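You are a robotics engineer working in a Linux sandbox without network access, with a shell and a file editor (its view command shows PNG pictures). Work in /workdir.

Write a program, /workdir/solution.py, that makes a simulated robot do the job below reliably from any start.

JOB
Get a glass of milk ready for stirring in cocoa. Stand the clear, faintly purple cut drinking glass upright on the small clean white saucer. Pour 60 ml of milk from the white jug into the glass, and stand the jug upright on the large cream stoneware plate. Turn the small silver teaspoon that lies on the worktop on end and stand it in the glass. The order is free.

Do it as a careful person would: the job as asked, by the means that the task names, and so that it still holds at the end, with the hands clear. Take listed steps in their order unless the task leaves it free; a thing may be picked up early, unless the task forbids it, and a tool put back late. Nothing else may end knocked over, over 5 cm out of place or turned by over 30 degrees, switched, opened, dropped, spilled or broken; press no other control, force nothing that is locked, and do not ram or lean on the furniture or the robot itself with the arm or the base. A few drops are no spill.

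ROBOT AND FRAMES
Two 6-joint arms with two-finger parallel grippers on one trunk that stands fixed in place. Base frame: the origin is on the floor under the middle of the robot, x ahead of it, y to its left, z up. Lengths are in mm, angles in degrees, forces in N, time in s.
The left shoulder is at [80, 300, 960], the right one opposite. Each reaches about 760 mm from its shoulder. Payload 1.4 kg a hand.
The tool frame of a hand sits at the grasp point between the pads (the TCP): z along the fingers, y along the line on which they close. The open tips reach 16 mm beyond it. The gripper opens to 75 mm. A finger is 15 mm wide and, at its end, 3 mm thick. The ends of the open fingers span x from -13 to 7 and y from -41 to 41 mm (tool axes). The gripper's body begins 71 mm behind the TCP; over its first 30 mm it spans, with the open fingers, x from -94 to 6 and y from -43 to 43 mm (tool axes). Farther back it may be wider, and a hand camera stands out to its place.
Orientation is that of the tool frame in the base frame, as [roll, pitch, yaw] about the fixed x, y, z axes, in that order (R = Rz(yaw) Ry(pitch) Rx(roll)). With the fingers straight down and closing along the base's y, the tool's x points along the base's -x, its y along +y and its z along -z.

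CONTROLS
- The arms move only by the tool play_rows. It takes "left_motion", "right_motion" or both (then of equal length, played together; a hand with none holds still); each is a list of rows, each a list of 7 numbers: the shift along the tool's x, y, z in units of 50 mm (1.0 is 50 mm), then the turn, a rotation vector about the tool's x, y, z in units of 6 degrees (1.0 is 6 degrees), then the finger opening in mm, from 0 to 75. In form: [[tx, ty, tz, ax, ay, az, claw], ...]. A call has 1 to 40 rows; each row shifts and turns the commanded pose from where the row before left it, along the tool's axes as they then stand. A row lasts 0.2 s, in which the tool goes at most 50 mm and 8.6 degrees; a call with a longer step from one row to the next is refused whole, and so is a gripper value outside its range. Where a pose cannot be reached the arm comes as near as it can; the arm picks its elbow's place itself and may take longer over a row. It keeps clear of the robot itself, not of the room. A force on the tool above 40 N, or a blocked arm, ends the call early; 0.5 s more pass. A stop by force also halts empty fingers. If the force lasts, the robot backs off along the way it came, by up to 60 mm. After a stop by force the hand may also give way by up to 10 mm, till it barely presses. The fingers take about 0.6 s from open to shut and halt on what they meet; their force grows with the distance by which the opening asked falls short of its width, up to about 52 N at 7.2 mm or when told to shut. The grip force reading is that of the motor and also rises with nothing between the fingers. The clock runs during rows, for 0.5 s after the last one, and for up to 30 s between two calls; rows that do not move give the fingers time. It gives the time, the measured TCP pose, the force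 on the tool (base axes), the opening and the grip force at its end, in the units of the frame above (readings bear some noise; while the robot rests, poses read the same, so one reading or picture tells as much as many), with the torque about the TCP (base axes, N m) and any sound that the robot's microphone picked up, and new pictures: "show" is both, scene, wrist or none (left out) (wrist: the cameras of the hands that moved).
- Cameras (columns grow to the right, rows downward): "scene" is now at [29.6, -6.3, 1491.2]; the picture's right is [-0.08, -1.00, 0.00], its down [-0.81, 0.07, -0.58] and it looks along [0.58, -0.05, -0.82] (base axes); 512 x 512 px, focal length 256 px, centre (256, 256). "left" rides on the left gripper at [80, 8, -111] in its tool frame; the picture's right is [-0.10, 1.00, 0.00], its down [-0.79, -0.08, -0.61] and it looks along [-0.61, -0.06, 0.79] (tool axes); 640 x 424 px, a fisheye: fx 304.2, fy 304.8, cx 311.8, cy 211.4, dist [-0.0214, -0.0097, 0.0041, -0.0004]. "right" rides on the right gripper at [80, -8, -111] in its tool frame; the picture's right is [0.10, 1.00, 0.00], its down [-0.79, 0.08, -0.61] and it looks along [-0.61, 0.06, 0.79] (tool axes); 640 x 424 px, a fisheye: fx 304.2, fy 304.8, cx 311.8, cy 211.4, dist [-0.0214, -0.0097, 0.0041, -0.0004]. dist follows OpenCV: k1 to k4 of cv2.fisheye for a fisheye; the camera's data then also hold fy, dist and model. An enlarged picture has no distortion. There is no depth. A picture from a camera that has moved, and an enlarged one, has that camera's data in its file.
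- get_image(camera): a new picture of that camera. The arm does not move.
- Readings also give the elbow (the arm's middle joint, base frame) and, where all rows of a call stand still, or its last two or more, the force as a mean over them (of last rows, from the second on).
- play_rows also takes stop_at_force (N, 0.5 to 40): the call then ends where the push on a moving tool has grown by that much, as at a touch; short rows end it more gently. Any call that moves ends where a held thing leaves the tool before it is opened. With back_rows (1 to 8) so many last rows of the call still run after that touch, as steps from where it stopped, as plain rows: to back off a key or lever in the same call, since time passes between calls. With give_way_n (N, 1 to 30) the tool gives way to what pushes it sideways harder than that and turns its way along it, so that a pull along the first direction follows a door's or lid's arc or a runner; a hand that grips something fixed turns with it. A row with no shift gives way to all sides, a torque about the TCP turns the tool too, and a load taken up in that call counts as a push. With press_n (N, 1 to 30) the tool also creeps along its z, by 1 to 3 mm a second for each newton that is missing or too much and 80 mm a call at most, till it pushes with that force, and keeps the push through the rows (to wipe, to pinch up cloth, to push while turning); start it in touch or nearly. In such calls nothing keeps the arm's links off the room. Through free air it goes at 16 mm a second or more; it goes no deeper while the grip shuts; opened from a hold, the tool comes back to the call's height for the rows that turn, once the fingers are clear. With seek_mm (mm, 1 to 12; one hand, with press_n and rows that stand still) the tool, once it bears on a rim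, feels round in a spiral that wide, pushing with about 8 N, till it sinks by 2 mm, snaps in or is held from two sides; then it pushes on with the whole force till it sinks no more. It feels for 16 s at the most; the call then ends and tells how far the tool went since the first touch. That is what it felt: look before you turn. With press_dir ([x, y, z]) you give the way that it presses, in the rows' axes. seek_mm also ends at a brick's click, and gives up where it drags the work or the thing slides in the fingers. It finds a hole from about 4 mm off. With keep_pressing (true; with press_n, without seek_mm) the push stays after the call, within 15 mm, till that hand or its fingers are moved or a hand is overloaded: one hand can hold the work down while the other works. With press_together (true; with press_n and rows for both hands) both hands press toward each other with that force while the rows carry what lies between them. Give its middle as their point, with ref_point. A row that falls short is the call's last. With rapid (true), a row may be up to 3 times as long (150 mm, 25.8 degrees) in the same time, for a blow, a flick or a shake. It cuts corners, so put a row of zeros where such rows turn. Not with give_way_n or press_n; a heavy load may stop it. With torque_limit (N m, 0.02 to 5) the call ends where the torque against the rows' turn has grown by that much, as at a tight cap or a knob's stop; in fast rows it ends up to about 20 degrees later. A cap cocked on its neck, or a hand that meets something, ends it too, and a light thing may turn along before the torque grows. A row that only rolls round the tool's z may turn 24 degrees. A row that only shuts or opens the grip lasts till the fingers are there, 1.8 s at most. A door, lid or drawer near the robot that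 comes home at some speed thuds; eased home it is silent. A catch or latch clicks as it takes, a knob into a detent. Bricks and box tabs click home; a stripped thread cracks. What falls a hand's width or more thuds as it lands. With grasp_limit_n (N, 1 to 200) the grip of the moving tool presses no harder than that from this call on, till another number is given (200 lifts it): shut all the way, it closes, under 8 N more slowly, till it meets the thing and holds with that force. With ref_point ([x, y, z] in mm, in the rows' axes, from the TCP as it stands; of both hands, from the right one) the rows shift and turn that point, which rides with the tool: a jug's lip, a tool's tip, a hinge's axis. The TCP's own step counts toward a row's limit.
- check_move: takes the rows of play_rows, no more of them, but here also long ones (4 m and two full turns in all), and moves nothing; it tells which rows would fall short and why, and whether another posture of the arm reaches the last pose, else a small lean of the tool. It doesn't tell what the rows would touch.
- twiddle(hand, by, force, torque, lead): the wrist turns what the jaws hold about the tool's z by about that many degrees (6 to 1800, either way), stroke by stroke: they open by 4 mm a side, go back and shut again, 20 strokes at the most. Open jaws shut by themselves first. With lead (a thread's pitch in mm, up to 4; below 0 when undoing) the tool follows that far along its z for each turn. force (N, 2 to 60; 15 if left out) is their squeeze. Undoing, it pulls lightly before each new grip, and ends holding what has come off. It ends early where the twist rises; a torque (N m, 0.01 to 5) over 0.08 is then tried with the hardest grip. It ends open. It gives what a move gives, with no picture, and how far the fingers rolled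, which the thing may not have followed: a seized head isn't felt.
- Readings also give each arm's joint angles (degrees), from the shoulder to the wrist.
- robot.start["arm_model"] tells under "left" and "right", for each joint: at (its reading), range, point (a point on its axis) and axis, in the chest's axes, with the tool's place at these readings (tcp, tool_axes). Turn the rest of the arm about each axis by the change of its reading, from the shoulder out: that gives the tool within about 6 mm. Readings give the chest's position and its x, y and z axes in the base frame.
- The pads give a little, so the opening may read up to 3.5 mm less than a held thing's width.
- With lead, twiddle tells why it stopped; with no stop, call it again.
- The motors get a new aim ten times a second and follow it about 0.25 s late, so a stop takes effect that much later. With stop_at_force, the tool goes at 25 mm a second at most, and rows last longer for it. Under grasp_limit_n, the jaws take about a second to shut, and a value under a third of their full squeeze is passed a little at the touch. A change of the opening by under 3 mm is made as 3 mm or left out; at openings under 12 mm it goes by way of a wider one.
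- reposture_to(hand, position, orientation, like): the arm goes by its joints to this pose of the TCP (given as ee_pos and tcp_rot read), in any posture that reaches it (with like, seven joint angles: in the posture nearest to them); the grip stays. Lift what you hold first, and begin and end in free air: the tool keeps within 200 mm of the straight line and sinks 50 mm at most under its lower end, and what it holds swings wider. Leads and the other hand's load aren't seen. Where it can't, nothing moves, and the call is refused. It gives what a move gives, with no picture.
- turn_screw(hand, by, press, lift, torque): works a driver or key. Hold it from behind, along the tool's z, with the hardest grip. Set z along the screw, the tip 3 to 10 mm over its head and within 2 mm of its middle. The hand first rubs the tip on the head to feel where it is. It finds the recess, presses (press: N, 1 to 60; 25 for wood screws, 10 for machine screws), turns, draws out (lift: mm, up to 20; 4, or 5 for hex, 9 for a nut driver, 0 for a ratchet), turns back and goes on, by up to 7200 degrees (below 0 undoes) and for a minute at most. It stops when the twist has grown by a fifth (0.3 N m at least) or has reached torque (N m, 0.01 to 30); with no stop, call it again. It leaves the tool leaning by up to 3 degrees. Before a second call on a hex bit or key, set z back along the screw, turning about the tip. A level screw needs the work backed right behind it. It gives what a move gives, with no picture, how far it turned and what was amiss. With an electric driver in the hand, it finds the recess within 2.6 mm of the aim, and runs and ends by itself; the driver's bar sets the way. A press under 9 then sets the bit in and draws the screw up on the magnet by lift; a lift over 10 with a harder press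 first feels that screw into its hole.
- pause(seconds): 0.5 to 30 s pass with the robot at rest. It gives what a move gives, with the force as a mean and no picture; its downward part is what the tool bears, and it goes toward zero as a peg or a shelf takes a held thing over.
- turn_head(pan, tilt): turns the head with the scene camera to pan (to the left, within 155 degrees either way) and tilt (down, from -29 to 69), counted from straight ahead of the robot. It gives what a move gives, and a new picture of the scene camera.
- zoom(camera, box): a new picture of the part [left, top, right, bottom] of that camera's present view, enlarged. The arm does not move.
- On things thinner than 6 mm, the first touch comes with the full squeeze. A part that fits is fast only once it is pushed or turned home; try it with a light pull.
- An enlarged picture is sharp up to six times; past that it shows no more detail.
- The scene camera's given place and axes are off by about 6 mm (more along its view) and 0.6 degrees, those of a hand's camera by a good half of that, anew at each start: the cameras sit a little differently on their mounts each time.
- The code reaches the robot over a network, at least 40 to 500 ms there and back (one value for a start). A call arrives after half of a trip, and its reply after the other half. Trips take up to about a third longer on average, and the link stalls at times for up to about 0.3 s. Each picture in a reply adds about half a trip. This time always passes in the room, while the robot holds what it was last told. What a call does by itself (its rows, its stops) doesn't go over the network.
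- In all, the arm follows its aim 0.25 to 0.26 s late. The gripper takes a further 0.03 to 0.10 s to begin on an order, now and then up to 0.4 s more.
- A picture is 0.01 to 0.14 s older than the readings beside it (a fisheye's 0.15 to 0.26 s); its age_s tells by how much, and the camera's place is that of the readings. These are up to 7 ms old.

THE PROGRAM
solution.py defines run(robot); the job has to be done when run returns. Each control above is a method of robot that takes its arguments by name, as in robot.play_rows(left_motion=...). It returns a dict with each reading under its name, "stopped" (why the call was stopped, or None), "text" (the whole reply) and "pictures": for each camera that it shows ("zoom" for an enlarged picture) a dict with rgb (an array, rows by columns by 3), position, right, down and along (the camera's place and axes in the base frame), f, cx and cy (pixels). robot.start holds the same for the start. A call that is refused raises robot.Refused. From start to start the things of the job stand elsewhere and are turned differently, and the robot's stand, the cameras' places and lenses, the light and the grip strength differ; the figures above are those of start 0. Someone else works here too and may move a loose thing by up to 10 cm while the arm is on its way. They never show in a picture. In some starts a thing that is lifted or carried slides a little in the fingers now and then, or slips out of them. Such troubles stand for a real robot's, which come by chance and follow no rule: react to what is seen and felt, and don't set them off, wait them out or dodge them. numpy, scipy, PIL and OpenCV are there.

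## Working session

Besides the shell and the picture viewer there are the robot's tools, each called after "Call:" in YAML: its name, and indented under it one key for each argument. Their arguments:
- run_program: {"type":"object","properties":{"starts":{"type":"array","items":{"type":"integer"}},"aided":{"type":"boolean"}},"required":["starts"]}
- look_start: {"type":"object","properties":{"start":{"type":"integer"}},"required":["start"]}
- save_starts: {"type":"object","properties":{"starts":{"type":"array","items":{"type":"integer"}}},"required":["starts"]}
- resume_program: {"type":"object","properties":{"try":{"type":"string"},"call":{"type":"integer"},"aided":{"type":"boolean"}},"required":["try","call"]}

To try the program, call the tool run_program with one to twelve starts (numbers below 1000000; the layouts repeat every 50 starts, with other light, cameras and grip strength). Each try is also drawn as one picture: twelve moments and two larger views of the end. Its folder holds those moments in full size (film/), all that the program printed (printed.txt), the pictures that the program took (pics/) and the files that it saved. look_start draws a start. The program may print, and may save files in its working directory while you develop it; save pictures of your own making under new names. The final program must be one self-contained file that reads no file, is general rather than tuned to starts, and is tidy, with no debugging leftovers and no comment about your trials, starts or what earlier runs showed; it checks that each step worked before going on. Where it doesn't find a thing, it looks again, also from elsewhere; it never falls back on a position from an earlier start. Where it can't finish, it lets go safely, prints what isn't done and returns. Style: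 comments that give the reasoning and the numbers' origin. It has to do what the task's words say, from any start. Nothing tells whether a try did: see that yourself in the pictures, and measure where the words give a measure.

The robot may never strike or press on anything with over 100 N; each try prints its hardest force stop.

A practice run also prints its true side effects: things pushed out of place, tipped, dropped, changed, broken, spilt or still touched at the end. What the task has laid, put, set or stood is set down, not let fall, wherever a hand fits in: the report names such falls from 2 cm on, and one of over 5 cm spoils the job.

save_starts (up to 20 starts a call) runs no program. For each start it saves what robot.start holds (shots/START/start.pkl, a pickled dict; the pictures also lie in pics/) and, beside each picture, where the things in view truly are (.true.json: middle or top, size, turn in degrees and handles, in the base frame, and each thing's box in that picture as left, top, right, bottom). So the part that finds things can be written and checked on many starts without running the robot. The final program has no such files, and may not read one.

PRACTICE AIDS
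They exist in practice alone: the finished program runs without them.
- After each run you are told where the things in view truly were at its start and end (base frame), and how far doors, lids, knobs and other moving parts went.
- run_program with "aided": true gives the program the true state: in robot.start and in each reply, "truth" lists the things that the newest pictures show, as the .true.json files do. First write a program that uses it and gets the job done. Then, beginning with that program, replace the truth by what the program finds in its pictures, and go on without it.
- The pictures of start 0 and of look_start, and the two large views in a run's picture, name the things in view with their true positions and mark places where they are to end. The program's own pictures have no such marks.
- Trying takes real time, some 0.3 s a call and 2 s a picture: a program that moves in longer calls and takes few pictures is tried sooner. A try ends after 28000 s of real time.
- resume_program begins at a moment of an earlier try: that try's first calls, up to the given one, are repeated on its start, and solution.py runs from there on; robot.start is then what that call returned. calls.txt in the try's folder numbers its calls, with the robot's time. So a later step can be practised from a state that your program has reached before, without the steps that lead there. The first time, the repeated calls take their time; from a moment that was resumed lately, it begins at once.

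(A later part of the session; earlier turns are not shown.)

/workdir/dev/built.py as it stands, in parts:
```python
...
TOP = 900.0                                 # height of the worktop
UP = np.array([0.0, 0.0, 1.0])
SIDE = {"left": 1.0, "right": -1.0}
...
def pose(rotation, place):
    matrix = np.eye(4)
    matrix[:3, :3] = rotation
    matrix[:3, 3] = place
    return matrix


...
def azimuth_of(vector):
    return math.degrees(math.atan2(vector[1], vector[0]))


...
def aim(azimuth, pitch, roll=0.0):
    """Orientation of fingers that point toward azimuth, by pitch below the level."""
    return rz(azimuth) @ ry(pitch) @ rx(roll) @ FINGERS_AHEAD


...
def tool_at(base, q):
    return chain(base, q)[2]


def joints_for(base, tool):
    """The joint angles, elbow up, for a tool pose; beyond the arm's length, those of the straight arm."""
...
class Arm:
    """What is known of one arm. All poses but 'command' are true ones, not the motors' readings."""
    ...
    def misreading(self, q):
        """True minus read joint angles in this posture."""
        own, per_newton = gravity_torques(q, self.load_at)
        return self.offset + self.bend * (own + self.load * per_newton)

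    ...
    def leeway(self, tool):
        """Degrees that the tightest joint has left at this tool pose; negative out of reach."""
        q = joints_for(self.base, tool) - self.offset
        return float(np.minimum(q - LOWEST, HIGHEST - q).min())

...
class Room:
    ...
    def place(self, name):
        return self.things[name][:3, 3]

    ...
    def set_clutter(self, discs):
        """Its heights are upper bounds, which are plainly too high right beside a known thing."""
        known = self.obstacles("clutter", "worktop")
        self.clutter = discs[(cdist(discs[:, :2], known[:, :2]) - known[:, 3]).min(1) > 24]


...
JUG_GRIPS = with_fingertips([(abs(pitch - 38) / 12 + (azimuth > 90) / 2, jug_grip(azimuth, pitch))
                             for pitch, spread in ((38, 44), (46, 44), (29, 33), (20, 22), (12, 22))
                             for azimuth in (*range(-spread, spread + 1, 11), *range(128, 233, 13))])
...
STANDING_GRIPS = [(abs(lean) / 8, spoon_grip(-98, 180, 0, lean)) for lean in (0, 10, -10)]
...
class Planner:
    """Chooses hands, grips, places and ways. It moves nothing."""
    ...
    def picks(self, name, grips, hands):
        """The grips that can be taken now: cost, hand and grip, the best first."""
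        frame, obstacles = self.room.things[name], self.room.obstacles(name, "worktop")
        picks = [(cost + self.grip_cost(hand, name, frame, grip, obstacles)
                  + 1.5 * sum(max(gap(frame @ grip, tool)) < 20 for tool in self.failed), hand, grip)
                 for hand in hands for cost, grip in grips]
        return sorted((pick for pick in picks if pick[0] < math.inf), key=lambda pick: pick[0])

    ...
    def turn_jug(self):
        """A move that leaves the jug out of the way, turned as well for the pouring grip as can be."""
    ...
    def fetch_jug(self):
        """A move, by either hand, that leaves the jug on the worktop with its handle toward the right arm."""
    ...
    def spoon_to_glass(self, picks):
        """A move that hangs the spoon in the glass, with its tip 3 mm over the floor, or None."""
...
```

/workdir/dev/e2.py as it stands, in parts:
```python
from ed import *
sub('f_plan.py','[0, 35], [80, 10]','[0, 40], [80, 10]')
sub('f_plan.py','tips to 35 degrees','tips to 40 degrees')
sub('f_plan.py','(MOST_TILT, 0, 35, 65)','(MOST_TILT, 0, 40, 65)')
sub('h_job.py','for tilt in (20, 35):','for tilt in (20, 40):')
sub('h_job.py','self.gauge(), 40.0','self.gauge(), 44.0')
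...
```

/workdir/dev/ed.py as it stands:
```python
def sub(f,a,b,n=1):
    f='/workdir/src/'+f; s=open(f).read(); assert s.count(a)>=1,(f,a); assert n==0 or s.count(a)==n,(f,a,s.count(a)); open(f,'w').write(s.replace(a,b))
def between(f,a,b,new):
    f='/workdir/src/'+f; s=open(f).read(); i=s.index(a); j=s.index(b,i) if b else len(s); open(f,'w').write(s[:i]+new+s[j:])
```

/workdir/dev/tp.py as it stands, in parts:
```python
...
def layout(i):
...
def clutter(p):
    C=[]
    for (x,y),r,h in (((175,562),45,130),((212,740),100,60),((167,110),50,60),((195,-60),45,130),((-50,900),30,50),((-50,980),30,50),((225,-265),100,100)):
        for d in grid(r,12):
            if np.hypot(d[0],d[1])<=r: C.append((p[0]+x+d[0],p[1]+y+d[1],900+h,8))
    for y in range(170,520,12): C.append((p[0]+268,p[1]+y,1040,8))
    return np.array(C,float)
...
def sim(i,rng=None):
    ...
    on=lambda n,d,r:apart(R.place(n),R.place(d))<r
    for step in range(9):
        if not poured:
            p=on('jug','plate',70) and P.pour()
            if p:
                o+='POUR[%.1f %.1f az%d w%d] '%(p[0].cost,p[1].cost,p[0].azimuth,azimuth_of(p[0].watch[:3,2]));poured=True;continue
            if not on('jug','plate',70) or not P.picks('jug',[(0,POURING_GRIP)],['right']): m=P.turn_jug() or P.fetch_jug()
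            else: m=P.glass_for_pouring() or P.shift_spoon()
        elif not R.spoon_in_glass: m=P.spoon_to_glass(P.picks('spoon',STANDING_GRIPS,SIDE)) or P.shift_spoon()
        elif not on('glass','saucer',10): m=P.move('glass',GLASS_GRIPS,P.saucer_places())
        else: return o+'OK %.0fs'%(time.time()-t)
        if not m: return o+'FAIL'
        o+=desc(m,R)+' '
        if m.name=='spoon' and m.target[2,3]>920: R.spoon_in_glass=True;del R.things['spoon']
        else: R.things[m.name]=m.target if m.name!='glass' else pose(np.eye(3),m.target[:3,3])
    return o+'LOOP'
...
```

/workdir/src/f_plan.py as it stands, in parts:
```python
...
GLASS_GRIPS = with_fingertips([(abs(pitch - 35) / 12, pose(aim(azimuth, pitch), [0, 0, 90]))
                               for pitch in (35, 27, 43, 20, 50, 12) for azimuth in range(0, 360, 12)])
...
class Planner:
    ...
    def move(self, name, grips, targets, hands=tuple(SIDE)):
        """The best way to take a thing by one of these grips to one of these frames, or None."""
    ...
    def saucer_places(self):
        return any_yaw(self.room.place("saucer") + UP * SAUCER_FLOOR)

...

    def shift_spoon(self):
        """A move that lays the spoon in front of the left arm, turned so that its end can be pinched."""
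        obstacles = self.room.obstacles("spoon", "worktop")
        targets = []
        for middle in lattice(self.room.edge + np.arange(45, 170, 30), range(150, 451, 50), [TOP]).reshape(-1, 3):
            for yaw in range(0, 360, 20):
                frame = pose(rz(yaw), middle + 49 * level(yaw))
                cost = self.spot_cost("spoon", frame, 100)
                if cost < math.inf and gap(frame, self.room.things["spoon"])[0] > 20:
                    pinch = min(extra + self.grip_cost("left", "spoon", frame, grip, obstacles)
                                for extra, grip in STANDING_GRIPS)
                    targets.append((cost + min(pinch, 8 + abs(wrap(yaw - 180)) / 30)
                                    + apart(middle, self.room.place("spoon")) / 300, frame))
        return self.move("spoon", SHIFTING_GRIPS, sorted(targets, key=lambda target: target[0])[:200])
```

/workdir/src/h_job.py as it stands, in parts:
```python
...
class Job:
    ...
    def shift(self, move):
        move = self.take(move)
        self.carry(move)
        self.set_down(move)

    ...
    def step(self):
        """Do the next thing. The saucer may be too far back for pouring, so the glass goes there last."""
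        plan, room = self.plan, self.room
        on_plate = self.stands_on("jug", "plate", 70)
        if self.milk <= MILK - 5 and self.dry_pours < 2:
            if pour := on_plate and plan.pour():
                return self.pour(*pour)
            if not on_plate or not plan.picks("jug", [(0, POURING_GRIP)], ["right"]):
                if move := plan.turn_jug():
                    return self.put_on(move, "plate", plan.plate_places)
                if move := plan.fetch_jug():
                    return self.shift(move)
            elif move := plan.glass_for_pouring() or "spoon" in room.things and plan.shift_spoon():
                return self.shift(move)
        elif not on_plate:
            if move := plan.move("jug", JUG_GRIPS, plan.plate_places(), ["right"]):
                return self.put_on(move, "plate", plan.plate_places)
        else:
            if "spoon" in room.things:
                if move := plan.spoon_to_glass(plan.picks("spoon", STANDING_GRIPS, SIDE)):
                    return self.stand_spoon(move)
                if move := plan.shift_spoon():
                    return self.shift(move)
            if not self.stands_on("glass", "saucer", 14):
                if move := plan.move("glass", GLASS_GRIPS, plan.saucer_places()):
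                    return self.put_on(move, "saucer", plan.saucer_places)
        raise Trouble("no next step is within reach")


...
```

```bash
cd /workdir/dev && python tp.py 0 1; python tp.py 2 3; cat > t41.py <<'EOF'
from tp import *
for i in (0,2):
    s,T=layout(i); print(i,{k:(v[:2,3].round(),round(azimuth_of(v[:3,0]))) for k,v in T.items()})
for i in range(40):
    s,T=layout(i); print(i,T['jug'][:2,3].round(),round(azimuth_of(T['jug'][:3,0])),'pl',T['plate'][:2,3].round(),'sa',T['saucer'][:2,3].round(),'gl',T['glass'][:2,3].round(),'sp',T['spoon'][:2,3].round())
EOF
python t41.py | tr -d '.' | sed -E 's/ +/ /g'
```

```text
0 jR[3.9 -12/38>7/38 @530,-430] gR[7.2 -15/12>1/12 @600,-198] POUR[1.7 0.0 az90 w-35] sL[5.4 44/75>-73/75 @437,201] sL[4.5 17/78>17/78 @467,201] sL[4.3 17/78>17/78 @437,201] sL[4.5 17/78>17/78 @467,201] sL[4.3 17/78>17/78 @437,201] sL[4.5 17/78>17/78 @467,201] LOOP
2 FAIL
0 {'glass': (array([520, 276]), 0), 'saucer': (array([521, -19]), 0), 'jug': (array([ 647, -156]), 45), 'plate': (array([ 530, -430]), 0), 'spoon': (array([487, 137]), 19)}
2 {'glass': (array([630, 335]), 0), 'saucer': (array([568, 77]), 0), 'jug': (array([752, -57]), -2), 'plate': (array([ 630, -330]), 0), 'spoon': (array([550, 359]), 83)}
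0 [ 647 -156] 45 pl [ 530 -430] sa [521 -19] gl [520 276] sp [487 137]
1 [426 -70] 59 pl [ 430 -330] sa [480 80] gl [477 328] sp [318 101]
2 [752 -57] -2 pl [ 630 -330] sa [568 77] gl [630 335] sp [550 359]
3 [491 -61] -165 pl [ 530 -330] sa [671 9] gl [587 215] sp [397 334]
4 [539 16] 71 pl [ 530 -230] sa [660 167] gl [511 464] sp [419 279]
5 [ 500 -116] 133 pl [ 480 -380] sa [506 90] gl [487 295] sp [380 272]
6 [477 11] -71 pl [ 530 -280] sa [630 105] gl [516 376] sp [506 234]
7 [574 -56] 98 pl [ 630 -330] sa [639 153] gl [673 298] sp [519 388]
8 [ 541 -116] -125 pl [ 630 -330] sa [725 4] gl [599 356] sp [595 144]
9 [586 -99] -93 pl [ 530 -330] sa [578 62] gl [512 305] sp [428 195]
10 [ 565 -159] -4 pl [ 580 -380] sa [653 8] gl [518 299] sp [485 -24]
11 [ 691 -167] -16 pl [ 530 -430] sa [473 -32] gl [574 106] sp [471 184]
12 [537 -89] 31 pl [ 530 -330] sa [556 113] gl [555 248] sp [422 272]
13 [517 -61] 123 pl [ 530 -330] sa [580 80] gl [572 218] sp [490 314]
14 [ 484 -154] -6 pl [ 480 -380] sa [542 7] gl [519 237] sp [359 278]
15 [418 -14] 178 pl [ 480 -330] sa [597 48] gl [516 231] sp [399 174]
16 [462 -3] 15 pl [ 480 -230] sa [549 145] gl [519 409] sp [349 229]
17 [ 505 -129] -160 pl [ 530 -330] sa [485 65] gl [544 276] sp [478 194]
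18 [532 35] 178 pl [ 530 -230] sa [462 195] gl [571 446] sp [479 355]
19 [596 -93] -55 pl [ 630 -330] sa [656 118] gl [610 369] sp [513 146]
20 [ 538 -202] 9 pl [ 530 -430] sa [635 -26] gl [520 255] sp [428 170]
21 [524 -69] 161 pl [ 530 -330] sa [595 70] gl [595 194] sp [406 279]
22 [514 12] -46 pl [ 530 -230] sa [663 154] gl [515 324] sp [438 228]
23 [570 -88] 90 pl [ 530 -330] sa [615 44] gl [562 268] sp [471 369]
24 [ 695 -200] -1 pl [ 580 -480] sa [611 3] gl [544 217] sp [486 -93]
25 [435 4] 14 pl [ 480 -280] sa [577 31] gl [518 330] sp [378 273]
26 [478 -14] -175 pl [ 530 -230] sa [595 168] gl [565 308] sp [484 186]
27 [532 -89] 151 pl [ 530 -330] sa [631 67] gl [561 372] sp [552 297]
28 [481 -86] -18 pl [ 430 -330] sa [469 54] gl [350 293] sp [339 135]
29 [573 -60] -73 pl [ 530 -280] sa [520 116] gl [540 320] sp [439 334]
30 [ 546 -116] -23 pl [ 530 -330] sa [605 54] gl [571 359] sp [480 251]
31 [541 -46] 148 pl [ 530 -280] sa [623 99] gl [568 282] sp [449 411]
32 [ 640 -123] -118 pl [ 630 -330] sa [603 91] gl [635 366] sp [504 227]
33 [ 540 -113] -24 pl [ 530 -330] sa [609 61] gl [549 275] sp [431 189]
34 [ 609 -168] -24 pl [ 580 -380] sa [647 -1] gl [582 190] sp [455 173]
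35 [498 -87] 76 pl [ 530 -330] sa [644 4] gl [538 301] sp [409 144]
36 [406 -93] 27 pl [ 480 -380] sa [566 -1] gl [505 337] sp [443 222]
37 [597 -6] 6 pl [ 530 -230] sa [497 148] gl [571 303] sp [472 282]
38 [412 -42] 159 pl [ 480 -280] sa [447 131] gl [522 287] sp [454 355]
39 [428 -57] -104 pl [ 530 -330] sa [662 68] gl [551 326] sp [432 116]
```

```bash
cd /workdir/dev && cat > t42.py <<'EOF'
from tp import *
def mk(i,off=True):
    s,T=layout(i);R=Room();R.things=T;R.edge=T['plate'][0,3]-150+4;R.set_clutter(clutter(T['plate'][:3,3]))
    P=Planner({h:Arm(h,s) for h in SIDE},R)
    for a in P.arms.values():
        if not off: break
        g=np.random.default_rng(i);a.offset=g.normal(0,1,6)*[.3,.3,.3,3,2.5,3];t0=pose(aim(0,90),[420,a.read_base[1],TOP]);q=joints_for(a.read_base,t0);a.base=t0[:3,3]-tool_at(np.zeros(3),q+a.misreading(q))[:3,3]
    return P,R
if __name__=='__main__':
  for off in (0,1):
    P,R=mk(2,off); a=P.arms['right']; print(a.offset,a.base)
    F=R.things['jug']; L=sorted(((a.leeway(F@g),c,round(azimuth_of(g[:3,2])),round(np.degrees(np.arcsin(-g[2,2]))),g[:3,3].round()) for c,g in JUG_GRIPS),key=lambda x:-x[0])[:5]
    for l in L: print(l)
    pk=P.picks('jug',JUG_GRIPS,SIDE); print(len(pk),[(round(c,1),h) for c,h,g in pk[:3]]); print(P.turn_jug(), P.fetch_jug())
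  out=[]
  for i in range(40):
    P,R=mk(i); R.things['glass']=pose(np.eye(3),R.place('saucer')+UP*6)
    out.append('%d:'%i+'/'.join('%.1f'%m.cost if m else '-' for m in (P.spoon_to_glass([(0,h,STANDING_GRIPS[0][1])]) for h in SIDE)))
  print(*out)
EOF
python t42.py 2>&1 | cut -c1-900 | grep -v '^ '
```

```text
[0. 0. 0. 0. 0. 0.] [  60. -300.  960.]
(28.056849977882763, 4.166666666666666, 22, 12, array([-6., -3., 88.]))
(25.210184749134044, 4.166666666666666, 11, 12, array([-7., -1., 88.]))
(22.57912316224497, 2.1666666666666665, 22, 12, array([ 0.,  0., 87.]))
(19.280656485589645, 2.1666666666666665, 11, 12, array([ 0.,  0., 87.]))
(13.274089970159935, 4.166666666666666, 0, 12, array([-7.,  0., 88.]))
5 [(np.float64(2.2), 'right'), (np.float64(2.2), 'right'), (np.float64(4.2), 'right')]
Move(cost=np.float64(12.142977254665258), hand='right', name='jug', grip=array([[-0.2 , -0.19,  0.96,  0.  ],
[ 0.06 -0.16 -0.12 -7.32  4.5   3.43] [  30.22 -316.06  965.88]
(-3.8896877711481874, 0.0, -44, 38, array([ 0.,  0., 87.]))
(-3.8896877711481874, 0.0, -33, 38, array([ 0.,  0., 87.]))
(-3.8896877711481874, 0.0, -22, 38, array([ 0.,  0., 87.]))
(-3.8896877711481874, 0.0, -11, 38, array([ 0.,  0., 87.]))
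(-3.8896877711481874, 0.0, 0, 38, array([ 0.,  0., 87.]))
0 []
None None
0:0.1/0.0 1:0.1/0.2 2:0.0/0.1 3:0.1/1.4 4:0.1/- 5:0.1/0.0 6:0.0/- 7:0.1/- 8:-/- 9:0.1/0.1 10:0.1/0.0 11:0.0/0.0 12:0.0/0.0 13:0.0/0.1 14:0.0/0.0 15:0.1/0.5 16:0.1/0.2 17:0.0/0.0 18:0.3/0.0 19:0.1/- 20:0.0/0.1 21:0.1/0.3 22:0.1/- 23:0.1/0.2 24:0.0/0.0 25:0.2/0.5 26:0.1/0.2 27:0.0/0.0 28:0.0/0.2 29:0.0/0.0 30:0.1/0.1 31:0.0/0.1 32:0.0/0.1 33:0.1/0.0 34:0.0/0.0 35:0.1/0.5 36:0.0/0.5 37:0.0/0.1 38:0.4/0.0 39:0.0/0.7
```

```bash
cd /workdir/dev && cat > e3.py <<'EOF'
from ed import *
sub('h_job.py','''                if move := plan.shift_spoon():
                    return self.shift(move)
            if not self''','''                if move := plan.left_reaches_glass() and plan.shift_spoon():
                    return self.shift(move)
            if not self''')
sub('f_plan.py','''    def shift_spoon(self):''','''    def left_reaches_glass(self):
        return self.spoon_to_glass([(cost, "left", grip) for cost, grip in STANDING_GRIPS]) is not None

    def shift_spoon(self):''')
s=open('tp.py').read()
s=s.replace("elif not R.spoon_in_glass: m=P.spoon_to_glass(P.picks('spoon',STANDING_GRIPS,SIDE)) or P.shift_spoon()","elif not R.spoon_in_glass: m=P.spoon_to_glass(P.picks('spoon',STANDING_GRIPS,SIDE)) or P.left_reaches_glass() and P.shift_spoon() or not on('glass','saucer',10) and P.move('glass',GLASS_GRIPS,P.saucer_places())")
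open('tp.py','w').write(s)
EOF
python e3.py; python tp.py 0 1; ./mk.sh
```

```text
0 jR[3.9 -12/38>7/38 @530,-430] gR[7.2 -15/12>1/12 @600,-198] POUR[1.7 0.0 az90 w-35] gR[3.0 -10/35>-31/35 @521,-19] sL[5.4 44/75>-73/75 @437,201] sL[0.6 100/90>-5/0 @526,-23] OK 3s
1951 solution.py
```

Call:
run_program:
  starts: [0,3,8,10,19,24,29,32]
  aided: true

```text
start 0: the program ran to its end; ended at 447 s after 225 calls; force stops 0; side effects: none; picture: runs/024_start0/film.png
truly, at the start (base frame, mm): drinking glass middle [520.0, 276.0, 955.0], turned -47.0 degrees; saucer middle [521.0, -19.0, 910.0], turned -94.0 degrees; milk jug middle [633.0, -170.0, 950.0], turned -135.0 degrees; large stoneware plate middle [530.0, -430.0, 912.0], turned -90.0 degrees; teaspoon middle [441.0, 121.0, 907.0], turned 19.0 degrees; purple glass top [520.0, 276.0, 908.0], turned -47.0 degrees; dish brush middle [480.0, 550.0, 920.0], turned -90.0 degrees; notepad middle [697.0, -320.0, 904.0], turned -90.0 degrees; left crockery cupboard door middle [427.0, 293.0, 506.0], turned to 0.0 degrees (shut 0.0, open 108.0); side plate middle [742.0, 310.0, 910.0], turned -90.0 degrees; mug middle [705.0, 132.0, 947.0], turned -115.0 degrees; right crockery cupboard door middle [427.0, -115.0, 506.0], turned to 0.0 degrees (shut 0.0, open 108.0)
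truly, at the end (base frame, mm): drinking glass middle [519.0, -20.0, 961.0], turned -76.0 degrees; saucer middle [521.0, -19.0, 910.0], turned -94.0 degrees; milk jug middle [524.0, -443.0, 958.0], turned -115.0 degrees; large stoneware plate middle [530.0, -430.0, 912.0], turned -90.0 degrees; teaspoon middle [520.0, -21.0, 976.0], turned 151.0 degrees; purple glass top [519.0, -20.0, 914.0], turned -76.0 degrees; dish brush middle [480.0, 550.0, 920.0], turned -90.0 degrees; sink plug middle [680.0, 595.0, 914.0], turned -90.0 degrees; mug middle [725.0, -490.0, 947.0], turned -120.0 degrees
truly, parts that move: left crockery cupboard door turns from 0 (shut) to 108 (open) degrees: 0 at the start, 0 to 0 on the way, 0 at the end; right crockery cupboard door turns from 0 (shut) to 108 (open) degrees: 0 at the start, 0 to 0 on the way, 0 at the end; kettle switch turns from 0 (shut) to 14 (open) degrees: 0 at the start, 0 to 0 on the way, 0 at the end; kettle lid turns from 0 (shut) to 82 (open) degrees: -0 at the start, -0 to -0 on the way, -0 at the end; wall cupboard light button slides from 0 (shut) to 2 (open) mm: -0 at the start, -0 to -0 on the way, -0 at the end; kitchen scale tare button slides from 0 (shut) to 2 (open) mm: -0 at the start, -0 to -0 on the way, -0 at the end
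Done; the glass holds 60 ml of milk.

start 3: the program ran to its end; ended at 692 s after 345 calls; force stops 0; side effects: none; picture: runs/024_start3/film.png
truly, at the start (base frame, mm): drinking glass middle [587.0, 215.0, 955.0], turned 95.0 degrees; saucer middle [671.0, 9.0, 910.0], turned 82.0 degrees; milk jug middle [510.0, -56.0, 950.0], turned 15.0 degrees; large stoneware plate middle [530.0, -330.0, 912.0], turned -90.0 degrees; teaspoon middle [441.0, 313.0, 907.0], turned 154.0 degrees; purple glass top [587.0, 215.0, 908.0], turned 95.0 degrees; dish brush middle [480.0, 650.0, 920.0], turned -90.0 degrees; notepad middle [697.0, -220.0, 904.0], turned -90.0 degrees; left crockery cupboard door middle [427.0, 393.0, 506.0], turned to 0.0 degrees (shut 0.0, open 108.0); mug middle [705.0, 232.0, 947.0], turned -115.0 degrees; mug middle [725.0, -390.0, 947.0], turned -120.0 degrees
truly, at the end (base frame, mm): drinking glass middle [442.0, 111.0, 955.0], turned 123.0 degrees; saucer middle [671.0, 9.0, 910.0], turned 82.0 degrees; milk jug middle [522.0, -339.0, 958.0], turned -102.0 degrees; large stoneware plate middle [530.0, -330.0, 912.0], turned -90.0 degrees; teaspoon middle [434.0, 324.0, 907.0], turned 150.0 degrees; purple glass top [442.0, 111.0, 908.0], turned 123.0 degrees; dish brush middle [480.0, 650.0, 920.0], turned -90.0 degrees; sink plug middle [680.0, 695.0, 914.0], turned -90.0 degrees; kitchen scale tare button middle [669.0, -650.0, 919.0], slid to -0.0 (shut 0.0, open 2.0)
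truly, parts that move: left crockery cupboard door turns from 0 (shut) to 108 (open) degrees: 0 at the start, 0 to 0 on the way, 0 at the end; kitchen scale tare button slides from 0 (shut) to 2 (open) mm: -0 at the start, -0 to -0 on the way, -0 at the end; kettle switch turns from 0 (shut) to 14 (open) degrees: 0 at the start, 0 to 0 on the way, 0 at the end; kettle lid turns from 0 (shut) to 82 (open) degrees: -0 at the start, -0 to -0 on the way, -0 at the end; wall cupboard light button slides from 0 (shut) to 2 (open) mm: -0 at the start, -0 to -0 on the way, -0 at the end
Trouble: the move was stopped: stopped in row 5 (left hand): the held thing left the tool; the commanded pose is now the measured one
Trouble: the glass has been moved
Trouble: the spoon is not in the fingers
Trouble: the spoon is not in the fingers
Trouble: the spoon is not in the fingers
Trouble: the spoon is not in the fingers
Trouble: the spoon is not in the fingers
Trouble: the spoon is not in the fingers
Trouble: the spoon is not in the fingers
Trouble: the spoon is not in the fingers
Not done: the glass is not on the saucer; the spoon is not in the glass

start 8: the program ran to its end; ended at 549 s after 260 calls; force stops 0; side effects: none; picture: runs/024_start8/film.png
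truly, at the start (base frame, mm): drinking glass middle [599.0, 356.0, 955.0], turned 147.0 degrees; saucer middle [725.0, 4.0, 910.0], turned 136.0 degrees; milk jug middle [552.0, -100.0, 950.0], turned 55.0 degrees; large stoneware plate middle [630.0, -330.0, 912.0], turned -90.0 degrees; teaspoon middle [555.0, 173.0, 907.0], turned -36.0 degrees; purple glass top [599.0, 356.0, 908.0], turned 147.0 degrees; dish brush middle [580.0, 650.0, 920.0], turned -90.0 degrees; notepad middle [797.0, -220.0, 904.0], turned -90.0 degrees; mug middle [825.0, -390.0, 947.0], turned -120.0 degrees
truly, at the end (base frame, mm): drinking glass middle [728.0, 1.0, 961.0], turned 135.0 degrees; saucer middle [727.0, 2.0, 910.0], turned 138.0 degrees; milk jug middle [596.0, -346.0, 958.0], turned -107.0 degrees; large stoneware plate middle [631.0, -332.0, 912.0], turned -89.0 degrees; teaspoon middle [736.0, -11.0, 981.0], turned 143.0 degrees; purple glass top [728.0, 1.0, 914.0], turned 135.0 degrees; dish brush middle [580.0, 650.0, 920.0], turned -90.0 degrees
truly, parts that move: kitchen scale tare button slides from 0 (shut) to 2 (open) mm: -0 at the start, -0 to -0 on the way, -0 at the end; kettle switch turns from 0 (shut) to 14 (open) degrees: 0 at the start, 0 to 0 on the way, 0 at the end; left crockery cupboard door turns from 0 (shut) to 108 (open) degrees: 0 at the start, 0 to 0 on the way, 0 at the end
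Trouble: there is no place for the jug
Trouble: the spoon is not in the fingers
Trouble: the left arm has not followed
Done; the glass holds 59 ml of milk.

start 10: the program ran to its end; ended at 424 s after 236 calls; force stops 0; side effects: none; picture: runs/024_start10/film.png
truly, at the start (base frame, mm): drinking glass middle [518.0, 299.0, 955.0], turned -88.0 degrees; saucer middle [653.0, 8.0, 910.0], turned 67.0 degrees; milk jug middle [545.0, -158.0, 950.0], turned 176.0 degrees; large stoneware plate middle [580.0, -380.0, 912.0], turned -90.0 degrees; teaspoon middle [471.0, 23.0, 907.0], turned -73.0 degrees; purple glass top [518.0, 299.0, 908.0], turned -88.0 degrees; dish brush middle [530.0, 600.0, 920.0], turned -90.0 degrees; left crockery cupboard door middle [477.0, 343.0, 506.0], turned to 0.0 degrees (shut 0.0, open 108.0); notepad middle [747.0, -270.0, 904.0], turned -90.0 degrees
truly, at the end (base frame, mm): drinking glass middle [655.0, 5.0, 961.0], turned -111.0 degrees; saucer middle [653.0, 8.0, 910.0], turned 68.0 degrees; milk jug middle [568.0, -395.0, 958.0], turned -118.0 degrees; large stoneware plate middle [580.0, -380.0, 912.0], turned -90.0 degrees; teaspoon middle [656.0, 4.0, 976.0], turned 129.0 degrees; purple glass top [655.0, 5.0, 914.0], turned -111.0 degrees; dish brush middle [530.0, 600.0, 920.0], turned -90.0 degrees
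truly, parts that move: left crockery cupboard door turns from 0 (shut) to 108 (open) degrees: 0 at the start, 0 to 0 on the way, 0 at the end; kettle switch turns from 0 (shut) to 14 (open) degrees: 0 at the start, 0 to 0 on the way, 0 at the end; kitchen scale tare button slides from 0 (shut) to 2 (open) mm: -0 at the start, -0 to -0 on the way, -0 at the end; kettle lid turns from 0 (shut) to 82 (open) degrees: -0 at the start, -0 to -0 on the way, -0 at the end; right crockery cupboard door turns from 0 (shut) to 108 (open) degrees: 0 at the start, 0 to 0 on the way, 0 at the end
Trouble: the spoon is not in the fingers
Done; the glass holds 63 ml of milk.

start 19: the program ran to its end; ended at 719 s after 370 calls; force stops 0; side effects: saucer was pushed out of place; picture: runs/024_start19/film.png
truly, at the start (base frame, mm): drinking glass middle [610.0, 369.0, 955.0], turned 153.0 degrees; saucer middle [656.0, 118.0, 910.0], turned 98.0 degrees; milk jug middle [585.0, -77.0, 950.0], turned 125.0 degrees; large stoneware plate middle [630.0, -330.0, 912.0], turned -90.0 degrees; teaspoon middle [511.0, 97.0, 907.0], turned 88.0 degrees; purple glass top [610.0, 369.0, 908.0], turned 153.0 degrees; dish brush middle [580.0, 650.0, 920.0], turned -90.0 degrees; notepad middle [797.0, -220.0, 904.0], turned -90.0 degrees; mug middle [825.0, -390.0, 947.0], turned -120.0 degrees
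truly, at the end (base frame, mm): drinking glass middle [630.0, 53.0, 959.0], turned 153.0 degrees; saucer middle [653.0, 111.0, 922.0], turned 102.0 degrees; milk jug middle [614.0, -345.0, 958.0], turned -129.0 degrees; large stoneware plate middle [630.0, -330.0, 912.0], turned -90.0 degrees; teaspoon middle [631.0, 47.0, 973.0], turned 150.0 degrees; purple glass top [632.0, 59.0, 912.0], turned 153.0 degrees; dish brush middle [580.0, 650.0, 920.0], turned -90.0 degrees
truly, parts that move: kitchen scale tare button slides from 0 (shut) to 2 (open) mm: -0 at the start, -0 to -0 on the way, -0 at the end; kettle switch turns from 0 (shut) to 14 (open) degrees: 0 at the start, 0 to 0 on the way, 0 at the end; kettle lid turns from 0 (shut) to 82 (open) degrees: -0 at the start, -0 to -0 on the way, -0 at the end; right crockery cupboard door turns from 0 (shut) to 108 (open) degrees: 0 at the start, 0 to 0 on the way, 0 at the end; left crockery cupboard door turns from 0 (shut) to 108 (open) degrees: 0 at the start, 0 to 0 on the way, 0 at the end
Trouble: the jug has slid in the fingers
Trouble: the spoon is not in the fingers
Trouble: the spoon is not in the fingers
Trouble: the spoon is not in the fingers
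Trouble: the move was stopped: stopped in row 5 (left hand): the held thing left the tool; the commanded pose is now the measured one
Trouble: the glass has slid in the fingers
Trouble: the move was stopped: stopped in row 5 (left hand): the held thing left the tool; the commanded pose is now the measured one
Trouble: the glass is not to be seen
Trouble: the glass is not to be seen
Trouble: the glass is not to be seen
Not done: the glass is not on the saucer

start 24: the program ran to its end; ended at 564 s after 278 calls; force stops 1, the hardest at 40 N; side effects: teaspoon on the floor; picture: runs/024_start24/film.png
truly, at the start (base frame, mm): drinking glass middle [544.0, 217.0, 955.0], turned 45.0 degrees; saucer middle [611.0, 3.0, 910.0], turned -83.0 degrees; milk jug middle [675.0, -200.0, 950.0], turned 179.0 degrees; large stoneware plate middle [580.0, -480.0, 912.0], turned -90.0 degrees; teaspoon middle [483.0, -44.0, 907.0], turned -86.0 degrees; purple glass top [544.0, 217.0, 908.0], turned 45.0 degrees; dish brush middle [530.0, 500.0, 920.0], turned -90.0 degrees; notepad middle [747.0, -370.0, 904.0], turned -90.0 degrees; left crockery cupboard door middle [477.0, 243.0, 506.0], turned to 0.0 degrees (shut 0.0, open 108.0); side plate middle [792.0, 260.0, 910.0], turned -90.0 degrees; right crockery cupboard door middle [477.0, -165.0, 506.0], turned to 0.0 degrees (shut 0.0, open 108.0); sink plug middle [730.0, 545.0, 914.0], turned -90.0 degrees; mug middle [755.0, 82.0, 947.0], turned -115.0 degrees
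truly, at the end (base frame, mm): drinking glass middle [616.0, 7.0, 961.0], turned 15.0 degrees; saucer middle [613.0, 5.0, 910.0], turned -83.0 degrees; milk jug middle [569.0, -494.0, 958.0], turned -130.0 degrees; large stoneware plate middle [580.0, -480.0, 912.0], turned -90.0 degrees; teaspoon middle [362.0, 85.0, 7.0], turned -13.0 degrees; dish brush middle [530.0, 500.0, 920.0], turned -90.0 degrees
truly, parts that move: left crockery cupboard door turns from 0 (shut) to 108 (open) degrees: 0 at the start, 0 to 0 on the way, 0 at the end; right crockery cupboard door turns from 0 (shut) to 108 (open) degrees: 0 at the start, 0 to 0 on the way, 0 at the end; kettle switch turns from 0 (shut) to 14 (open) degrees: 0 at the start, 0 to 0 on the way, 0 at the end; kitchen scale tare button slides from 0 (shut) to 2 (open) mm: -0 at the start, -0 to -0 on the way, -0 at the end; kettle lid turns from 0 (shut) to 82 (open) degrees: -0 at the start, -0 to -0 on the way, -0 at the end; top drawer slides from 0 (shut) to 575 (open) mm: 0 at the start, 0 to 0 on the way, 0 at the end
Trouble: the glass has slid in the fingers
Trouble: the glass has been moved
Trouble: the move was stopped: stopped in row 1 (left hand): the force on the tool passed its limit at 40 N (the readings are from after the stop); the commanded pose is now the measured one
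Trouble: the spoon is not in the fingers
Trouble: the spoon is not where it was seen
Trouble: the spoon is not where it was seen
Trouble: the spoon is not where it was seen
Trouble: the spoon is not where it was seen
Not done: the spoon is not in the glass

start 29: the program ran to its end; ended at 268 s after 79 calls; force stops 0; side effects: milk jug tipped; spilled 12 ml or g; something was spilt; picture: runs/024_start29/film.png
truly, at the start (base frame, mm): drinking glass middle [540.0, 320.0, 955.0], turned -136.0 degrees; saucer middle [520.0, 116.0, 910.0], turned 104.0 degrees; milk jug middle [567.0, -41.0, 950.0], turned 107.0 degrees; large stoneware plate middle [530.0, -280.0, 912.0], turned -90.0 degrees; teaspoon middle [436.0, 285.0, 907.0], turned 87.0 degrees; purple glass top [540.0, 320.0, 908.0], turned -136.0 degrees; mug middle [705.0, 282.0, 947.0], turned -115.0 degrees; dish brush middle [480.0, 700.0, 920.0], turned -90.0 degrees; notepad middle [697.0, -170.0, 904.0], turned -90.0 degrees; left crockery cupboard door middle [427.0, 443.0, 506.0], turned to 0.0 degrees (shut 0.0, open 108.0); mug middle [725.0, -340.0, 947.0], turned -120.0 degrees
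truly, at the end (base frame, mm): drinking glass middle [540.0, 320.0, 955.0], turned -136.0 degrees; saucer middle [520.0, 116.0, 910.0], turned 104.0 degrees; milk jug middle [578.0, -292.0, 940.0], turned -18.0 degrees; large stoneware plate middle [530.0, -280.0, 912.0], turned -90.0 degrees; teaspoon middle [436.0, 285.0, 907.0], turned 87.0 degrees; purple glass top [540.0, 320.0, 908.0], turned -136.0 degrees; dish brush middle [480.0, 700.0, 920.0], turned -90.0 degrees; kitchen scale tare button middle [669.0, -600.0, 919.0], slid to -0.0 (shut 0.0, open 2.0); sink plug middle [680.0, 745.0, 914.0], turned -90.0 degrees
truly, parts that move: left crockery cupboard door turns from 0 (shut) to 108 (open) degrees: 0 at the start, 0 to 0 on the way, 0 at the end; kitchen scale tare button slides from 0 (shut) to 2 (open) mm: -0 at the start, -0 to -0 on the way, -0 at the end; kettle switch turns from 0 (shut) to 14 (open) degrees: 0 at the start, 0 to 0 on the way, 0 at the end; kettle lid turns from 0 (shut) to 82 (open) degrees: -0 at the start, -0 to -0 on the way, -0 at the end; wall cupboard light button slides from 0 (shut) to 2 (open) mm: -0 at the start, -0 to -0 on the way, -0 at the end
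Trouble: the move was stopped: stopped in row 4 (right hand): the held thing left the tool; the commanded pose is now the measured one
Trouble: the jug is not to be seen
Trouble: the jug is not to be seen
Trouble: the jug is not to be seen
Trouble: the jug is not to be seen
Trouble: the jug is not to be seen
Not done: the glass is not on the saucer; the glass holds 0 ml of milk; the jug is not on the plate; the spoon is not in the glass

start 32: the program ran to its end; ended at 1173 s after 548 calls; force stops 0; side effects: teaspoon on the floor; picture: runs/024_start32/film.png
truly, at the start (base frame, mm): drinking glass middle [635.0, 366.0, 955.0], turned -77.0 degrees; saucer middle [603.0, 91.0, 910.0], turned -77.0 degrees; milk jug middle [649.0, -105.0, 950.0], turned 62.0 degrees; large stoneware plate middle [630.0, -330.0, 912.0], turned -90.0 degrees; teaspoon middle [548.0, 248.0, 907.0], turned -154.0 degrees; purple glass top [635.0, 366.0, 908.0], turned -77.0 degrees; dish brush middle [580.0, 650.0, 920.0], turned -90.0 degrees; notepad middle [797.0, -220.0, 904.0], turned -90.0 degrees; mug middle [825.0, -390.0, 947.0], turned -120.0 degrees
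truly, at the end (base frame, mm): drinking glass middle [606.0, 87.0, 961.0], turned -113.0 degrees; saucer middle [604.0, 88.0, 910.0], turned -73.0 degrees; milk jug middle [626.0, -344.0, 958.0], turned -124.0 degrees; large stoneware plate middle [630.0, -330.0, 912.0], turned -90.0 degrees; purple glass top [606.0, 87.0, 914.0], turned -113.0 degrees; dish brush middle [580.0, 650.0, 920.0], turned -90.0 degrees
truly, parts that move: kitchen scale tare button slides from 0 (shut) to 2 (open) mm: -0 at the start, -0 to -0 on the way, -0 at the end; kettle switch turns from 0 (shut) to 14 (open) degrees: 0 at the start, 0 to 0 on the way, 0 at the end; kettle lid turns from 0 (shut) to 82 (open) degrees: -0 at the start, -0 to -0 on the way, -0 at the end; left crockery cupboard door turns from 0 (shut) to 108 (open) degrees: 0 at the start, 0 to 0 on the way, 0 at the end
Trouble: the move was stopped: stopped in row 5 (right hand): the held thing left the tool; the commanded pose is now the measured one
Trouble: the glass is not where the milk goes
Trouble: the spoon is not in the fingers
Trouble: the spoon is not in the fingers
Trouble: the spoon is not in the fingers
Trouble: the spoon is not in the fingers
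Trouble: the spoon is not in the fingers
Trouble: the spoon is not in the fingers
Trouble: the spoon is not in the fingers
Trouble: the spoon is not where it was seen
Trouble: no next step is within reach
Trouble: no next step is within reach
Trouble: no next step is within reach
Trouble: no next step is within reach
Trouble: no next step is within reach
Trouble: no next step is within reach
Not done: the spoon is not in the glass
```

```bash
cd /workdir/runs && cat 024_start29/notes.txt | cut -c1-150 | head -40; echo; grep -v -E ' (leg|wall|milk) ' 024_start3/notes.txt | awk '$1>150' | grep -v -E 'find (jug|plate|saucer|glass)' | cut -c1-140
```

```text
23 t63 cal (array([ 0.2,  0. ,  0. ,  1.1, -0.6, -1.3]), array([ 66.7, 301.3, 963.8])) (array([-0.2, -0.2, -0.1, -4.5, -0.9, -2.7]), array([  42.2, -2
26 t63 find glass 0.75 [541. 320. 900.] err [ 0.7 -0.3  0. ]  
26 t63 find jug 0.92 [570. -58. 900.] err [-2.8  2.4  0. ] 2 
26 t63 find plate 0.91 [ 525. -278.  900.] err [-5.3  2.3  0. ]  
26 t63 find saucer 0.94 [519. 116. 900.] err [-1.4  0.3  0. ]  
26 t63 find spoon 0.46 [438. 331. 900.] err [-1.  -2.6  0. ] 0 
26 t63 == put_on jug right 18.8 [ 525. -278.  908.]
28 t86 confirm jug 0.65 [572. -59. 900.] err [-0.9  1.2  0. ] -2 moved [ 1.9 -1.2] rival 0.65
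30 t88 confirm jug 0.63 [573. -57. 899.] err [-0.   3.3 -1.2] -2 moved [0.9 2.1] rival 0.63
33 t93 at grip jug right [2.8 1.  4. ] 0.9 w 75.1
34 t95 gripped 61.0 91.0
35 t96 leg 61.0 [ 0.5  0.1 -1.4]
36 t98 leg 61.0 [ 1.   1.9 -4. ]
36 t98 bear 4.0 3.87
38 t101 leg 61.0 [ 3.8 -1.1  0.8]
39 t102 leg 61.0 [2.7 0.3 0.6]
40 t104 STOP stopped in row 4 (right hand): the held thing left the tool; the commanded pose is now the measured one
40 t104 TROUBLE the move was stopped: stopped in row 4 (right hand): the held thing left the tool; the com
40 t104 == recover
47 t111 find glass 0.83 [540. 319. 900.] err [ 0.1 -0.6  0. ]  
47 t111 find jug 0.27 [310. 352. 900.] err [-248.7  637.7   13. ] 99 TILT 96 
47 t111 find plate 0.91 [ 525. -278.  900.] err [-5.   1.7  0. ]  
47 t111 find saucer 1.04 [519. 116. 900.] err [-1.4  0.3  0. ]  
47 t111 find spoon 0.51 [438. 332. 900.] err [-0.7 -2.3  0. ] -0 
47 t111 == look_around
48 t124 find jug 0.06 [685. 302. 900.] err [126.2 587.8  13. ] -95 TILT 96 
48 t124 find jug 0.23 [ 583. -270.  900.] err [23.6 16.  13. ] 0 TILT 96 
49 t129 find jug 0.16 [502. 136. 900.] err [-57.2 422.2  13. ] -131 TILT 96 
49 t129 find jug 0.21 [ 408. -144.  900.] err [-151.   141.8   13. ] -104 TILT 96 
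50 t135 find jug 0.13 [694. 302. 900.] err [135.4 588.   13. ] -98 TILT 96 
50 t135 find jug 0.33 [ 712. -325.  900.] err [153. -39.  13.] -108 TILT 96 
51 t143 TROUBLE the jug is not to be seen
51 t143 == recover
54 t143 find glass 0.84 [540. 319. 900.] err [ 0.1 -0.6  0. ]  
54 t143 find jug 0.27 [310. 352. 900.] err [-249.   637.8   13. ] 99 TILT 96 
54 t143 find plate 0.91 [ 525. -278.  900.] err [-5.  2.  0.]  
54 t143 find saucer 1.04 [519. 116. 900.] err [-1.4  0.3  0. ]  
54 t143 find spoon 0.52 [437. 330. 900.] err [-1.3 -3.6  0. ] 0 
54 t143 == look_around
55 t156 find jug 0.08 [687. 302. 900.] err [127.7 587.8  13. ] -95 TILT 96 

152 t314 confirm jug 0.60 [ 523. -322.  908.] err [-1.3 -1.4  0. ] -2 moved [ 5.3 -4.9] rival 0.60
154 t316 confirm jug 0.52 [ 521. -323.  908.] err [-2.4 -2.1  0. ] -2 moved [0. 0.] rival 0.52
157 t320 at grip jug right [-0.9  0.9 -2.9] 0.3 w 75.0
158 t322 gripped 64.7 72.0
159 t322 confirm glass 0.78 [441. 114. 901.] err [-1.   2.5  0.8]  moved [-1.3 -0.8] rival 0.78
168 t335 confirm glass 0.77 [442. 114. 900.] err [-0.2  3.1  0. ]  moved [-0.1  0.3] rival 0.77
220 t415 confirm plate 0.83 [ 523. -325.  899.] err [-6.8  5.4 -1.4]  moved [ 1. -1.] rival 0.83
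222 t418 at set jug right [ 0.1 -0.3  0.5] 0.6 w 64.3
231 t433 find spoon 0.57 [400. 339. 900.] err [3.4 4.2 0. ] -3 
231 t433 == stand_spoon spoon left 7.2 [445. 110. 932.]
233 t447 confirm spoon 0.48 [400. 334. 900.] err [2.8 0.  0.3] 0 moved [-0.6 -4.2] rival 0.48
236 t452 at grip spoon left [ 1.4 -1.4 -0.6] 0.8 w 31.9
237 t454 TROUBLE the spoon is not in the fingers
237 t454 == recover
238 t455 off left 13 2.8
244 t461 find spoon 0.50 [397. 345. 900.] err [0.9 7.4 4. ] -4 TILT 18 
244 t461 == stand_spoon spoon left 9.0 [445. 110. 932.]
246 t474 confirm spoon 0.42 [399. 339. 900.] err [2.4 1.9 4.2] -2 TILT 18 moved [ 1.5 -5.5] rival 0.42
248 t478 at grip spoon left [-0.3 -1.  -0.6] 0.6 w 31.9
249 t480 TROUBLE the spoon is not in the fingers
249 t480 == recover
256 t487 find spoon 0.50 [399. 345. 900.] err [2. 5. 4.] -4 TILT 18 
256 t487 == shift spoon left 5.8 [427. 392. 900.]
258 t502 confirm spoon 0.43 [399. 341. 901.] err [2.7 1.2 5.2] -2 TILT 18 moved [ 0.7 -3.8] rival 0.43
261 t507 at grip spoon left [-0.8  1.4 -2.5] 0.4 w 31.9
262 t508 gripped 4.8 19.0
267 t517 at set spoon left [ 0.1  0.4 -1.9] 0.2 w 4.8
274 t525 find spoon 0.48 [431. 393. 900.] err [5.7 1.  4. ] -5 TILT 18 
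274 t525 == stand_spoon spoon left 1.8 [445. 110. 932.]
276 t540 confirm spoon 0.48 [430. 394. 900.] err [4.7 2.8 4.2] -3 TILT 18 moved [-1.   1.8] rival 0.48
278 t544 at grip spoon left [-1.5 -0.3 -0.3] 0.4 w 31.9
279 t545 off left 13 2.0
279 t545 TROUBLE the spoon is not in the fingers
279 t545 == recover
280 t547 off left 12 2.8
286 t554 find spoon 0.48 [427. 387. 900.] err [6.3 1.7 4. ] -6 TILT 18 
286 t554 == stand_spoon spoon left 3.4 [445. 111. 932.]
288 t568 confirm spoon 0.50 [424. 385. 900.] err [ 3.3 -0.3  3.6] -1 TILT 18 moved [-3.  -1.9] rival 0.50
290 t572 at grip spoon left [-1.2 -0.9 -0.4] 0.5 w 31.5
291 t574 TROUBLE the spoon is not in the fingers
291 t574 == recover
298 t582 find spoon 0.50 [422. 391. 900.] err [4.2 5.8 4. ] -6 TILT 18 
298 t582 == stand_spoon spoon left 4.9 [445. 110. 932.]
300 t596 confirm spoon 0.51 [423. 388. 899.] err [4.9 3.3 2.6] -4 TILT 18 moved [ 0.7 -2.5] rival 0.51
302 t600 at grip spoon left [-0.9 -0.3 -0.4] 0.3 w 31.9
303 t602 off left 13 2.0
303 t602 TROUBLE the spoon is not in the fingers
303 t602 == recover
310 t609 find spoon 0.51 [413. 379. 900.] err [4.3 5.5 3. ] -3 TILT 13 
310 t609 == stand_spoon spoon left 6.6 [445. 110. 932.]
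312 t621 confirm spoon 0.46 [413. 372. 900.] err [ 4.3 -1.7  3.5] 0 TILT 13 moved [ 0.  -7.2] rival 0.46
314 t625 at grip spoon left [-0.8 -0.4 -0.7] 0.3 w 31.5
315 t626 TROUBLE the spoon is not in the fingers
315 t626 == recover
316 t628 off left 12 2.5
322 t634 find spoon 0.51 [406. 370. 900.] err [3.  6.4 4. ] -6 TILT 18 
322 t634 == stand_spoon spoon left 11.2 [446. 111. 932.]
324 t649 confirm spoon 0.47 [407. 364. 900.] err [4.  0.5 4.4] -2 TILT 18 moved [ 1.  -5.9] rival 0.47
327 t655 at grip spoon left [ 0.6 -0.8 -0.6] 0.5 w 31.5
328 t656 off left 14 2.1
328 t656 TROUBLE the spoon is not in the fingers
328 t656 == recover
335 t664 find spoon 0.54 [401. 360. 900.] err [2.7 4.5 3. ] -2 TILT 13 
335 t664 == stand_spoon spoon left 10.5 [445. 110. 932.]
337 t678 confirm spoon 0.46 [400. 355. 900.] err [ 1.5 -0.5  2.8] 0 TILT 13 moved [-1.1 -5.1] rival 0.46
340 t683 at grip spoon left [ 0.5 -1.7 -0.3] 0.5 w 32.1
341 t685 TROUBLE the spoon is not in the fingers
341 t685 == recover
342 t686 off left 13 2.5
345 t692 end real 2022 cpu 184
```

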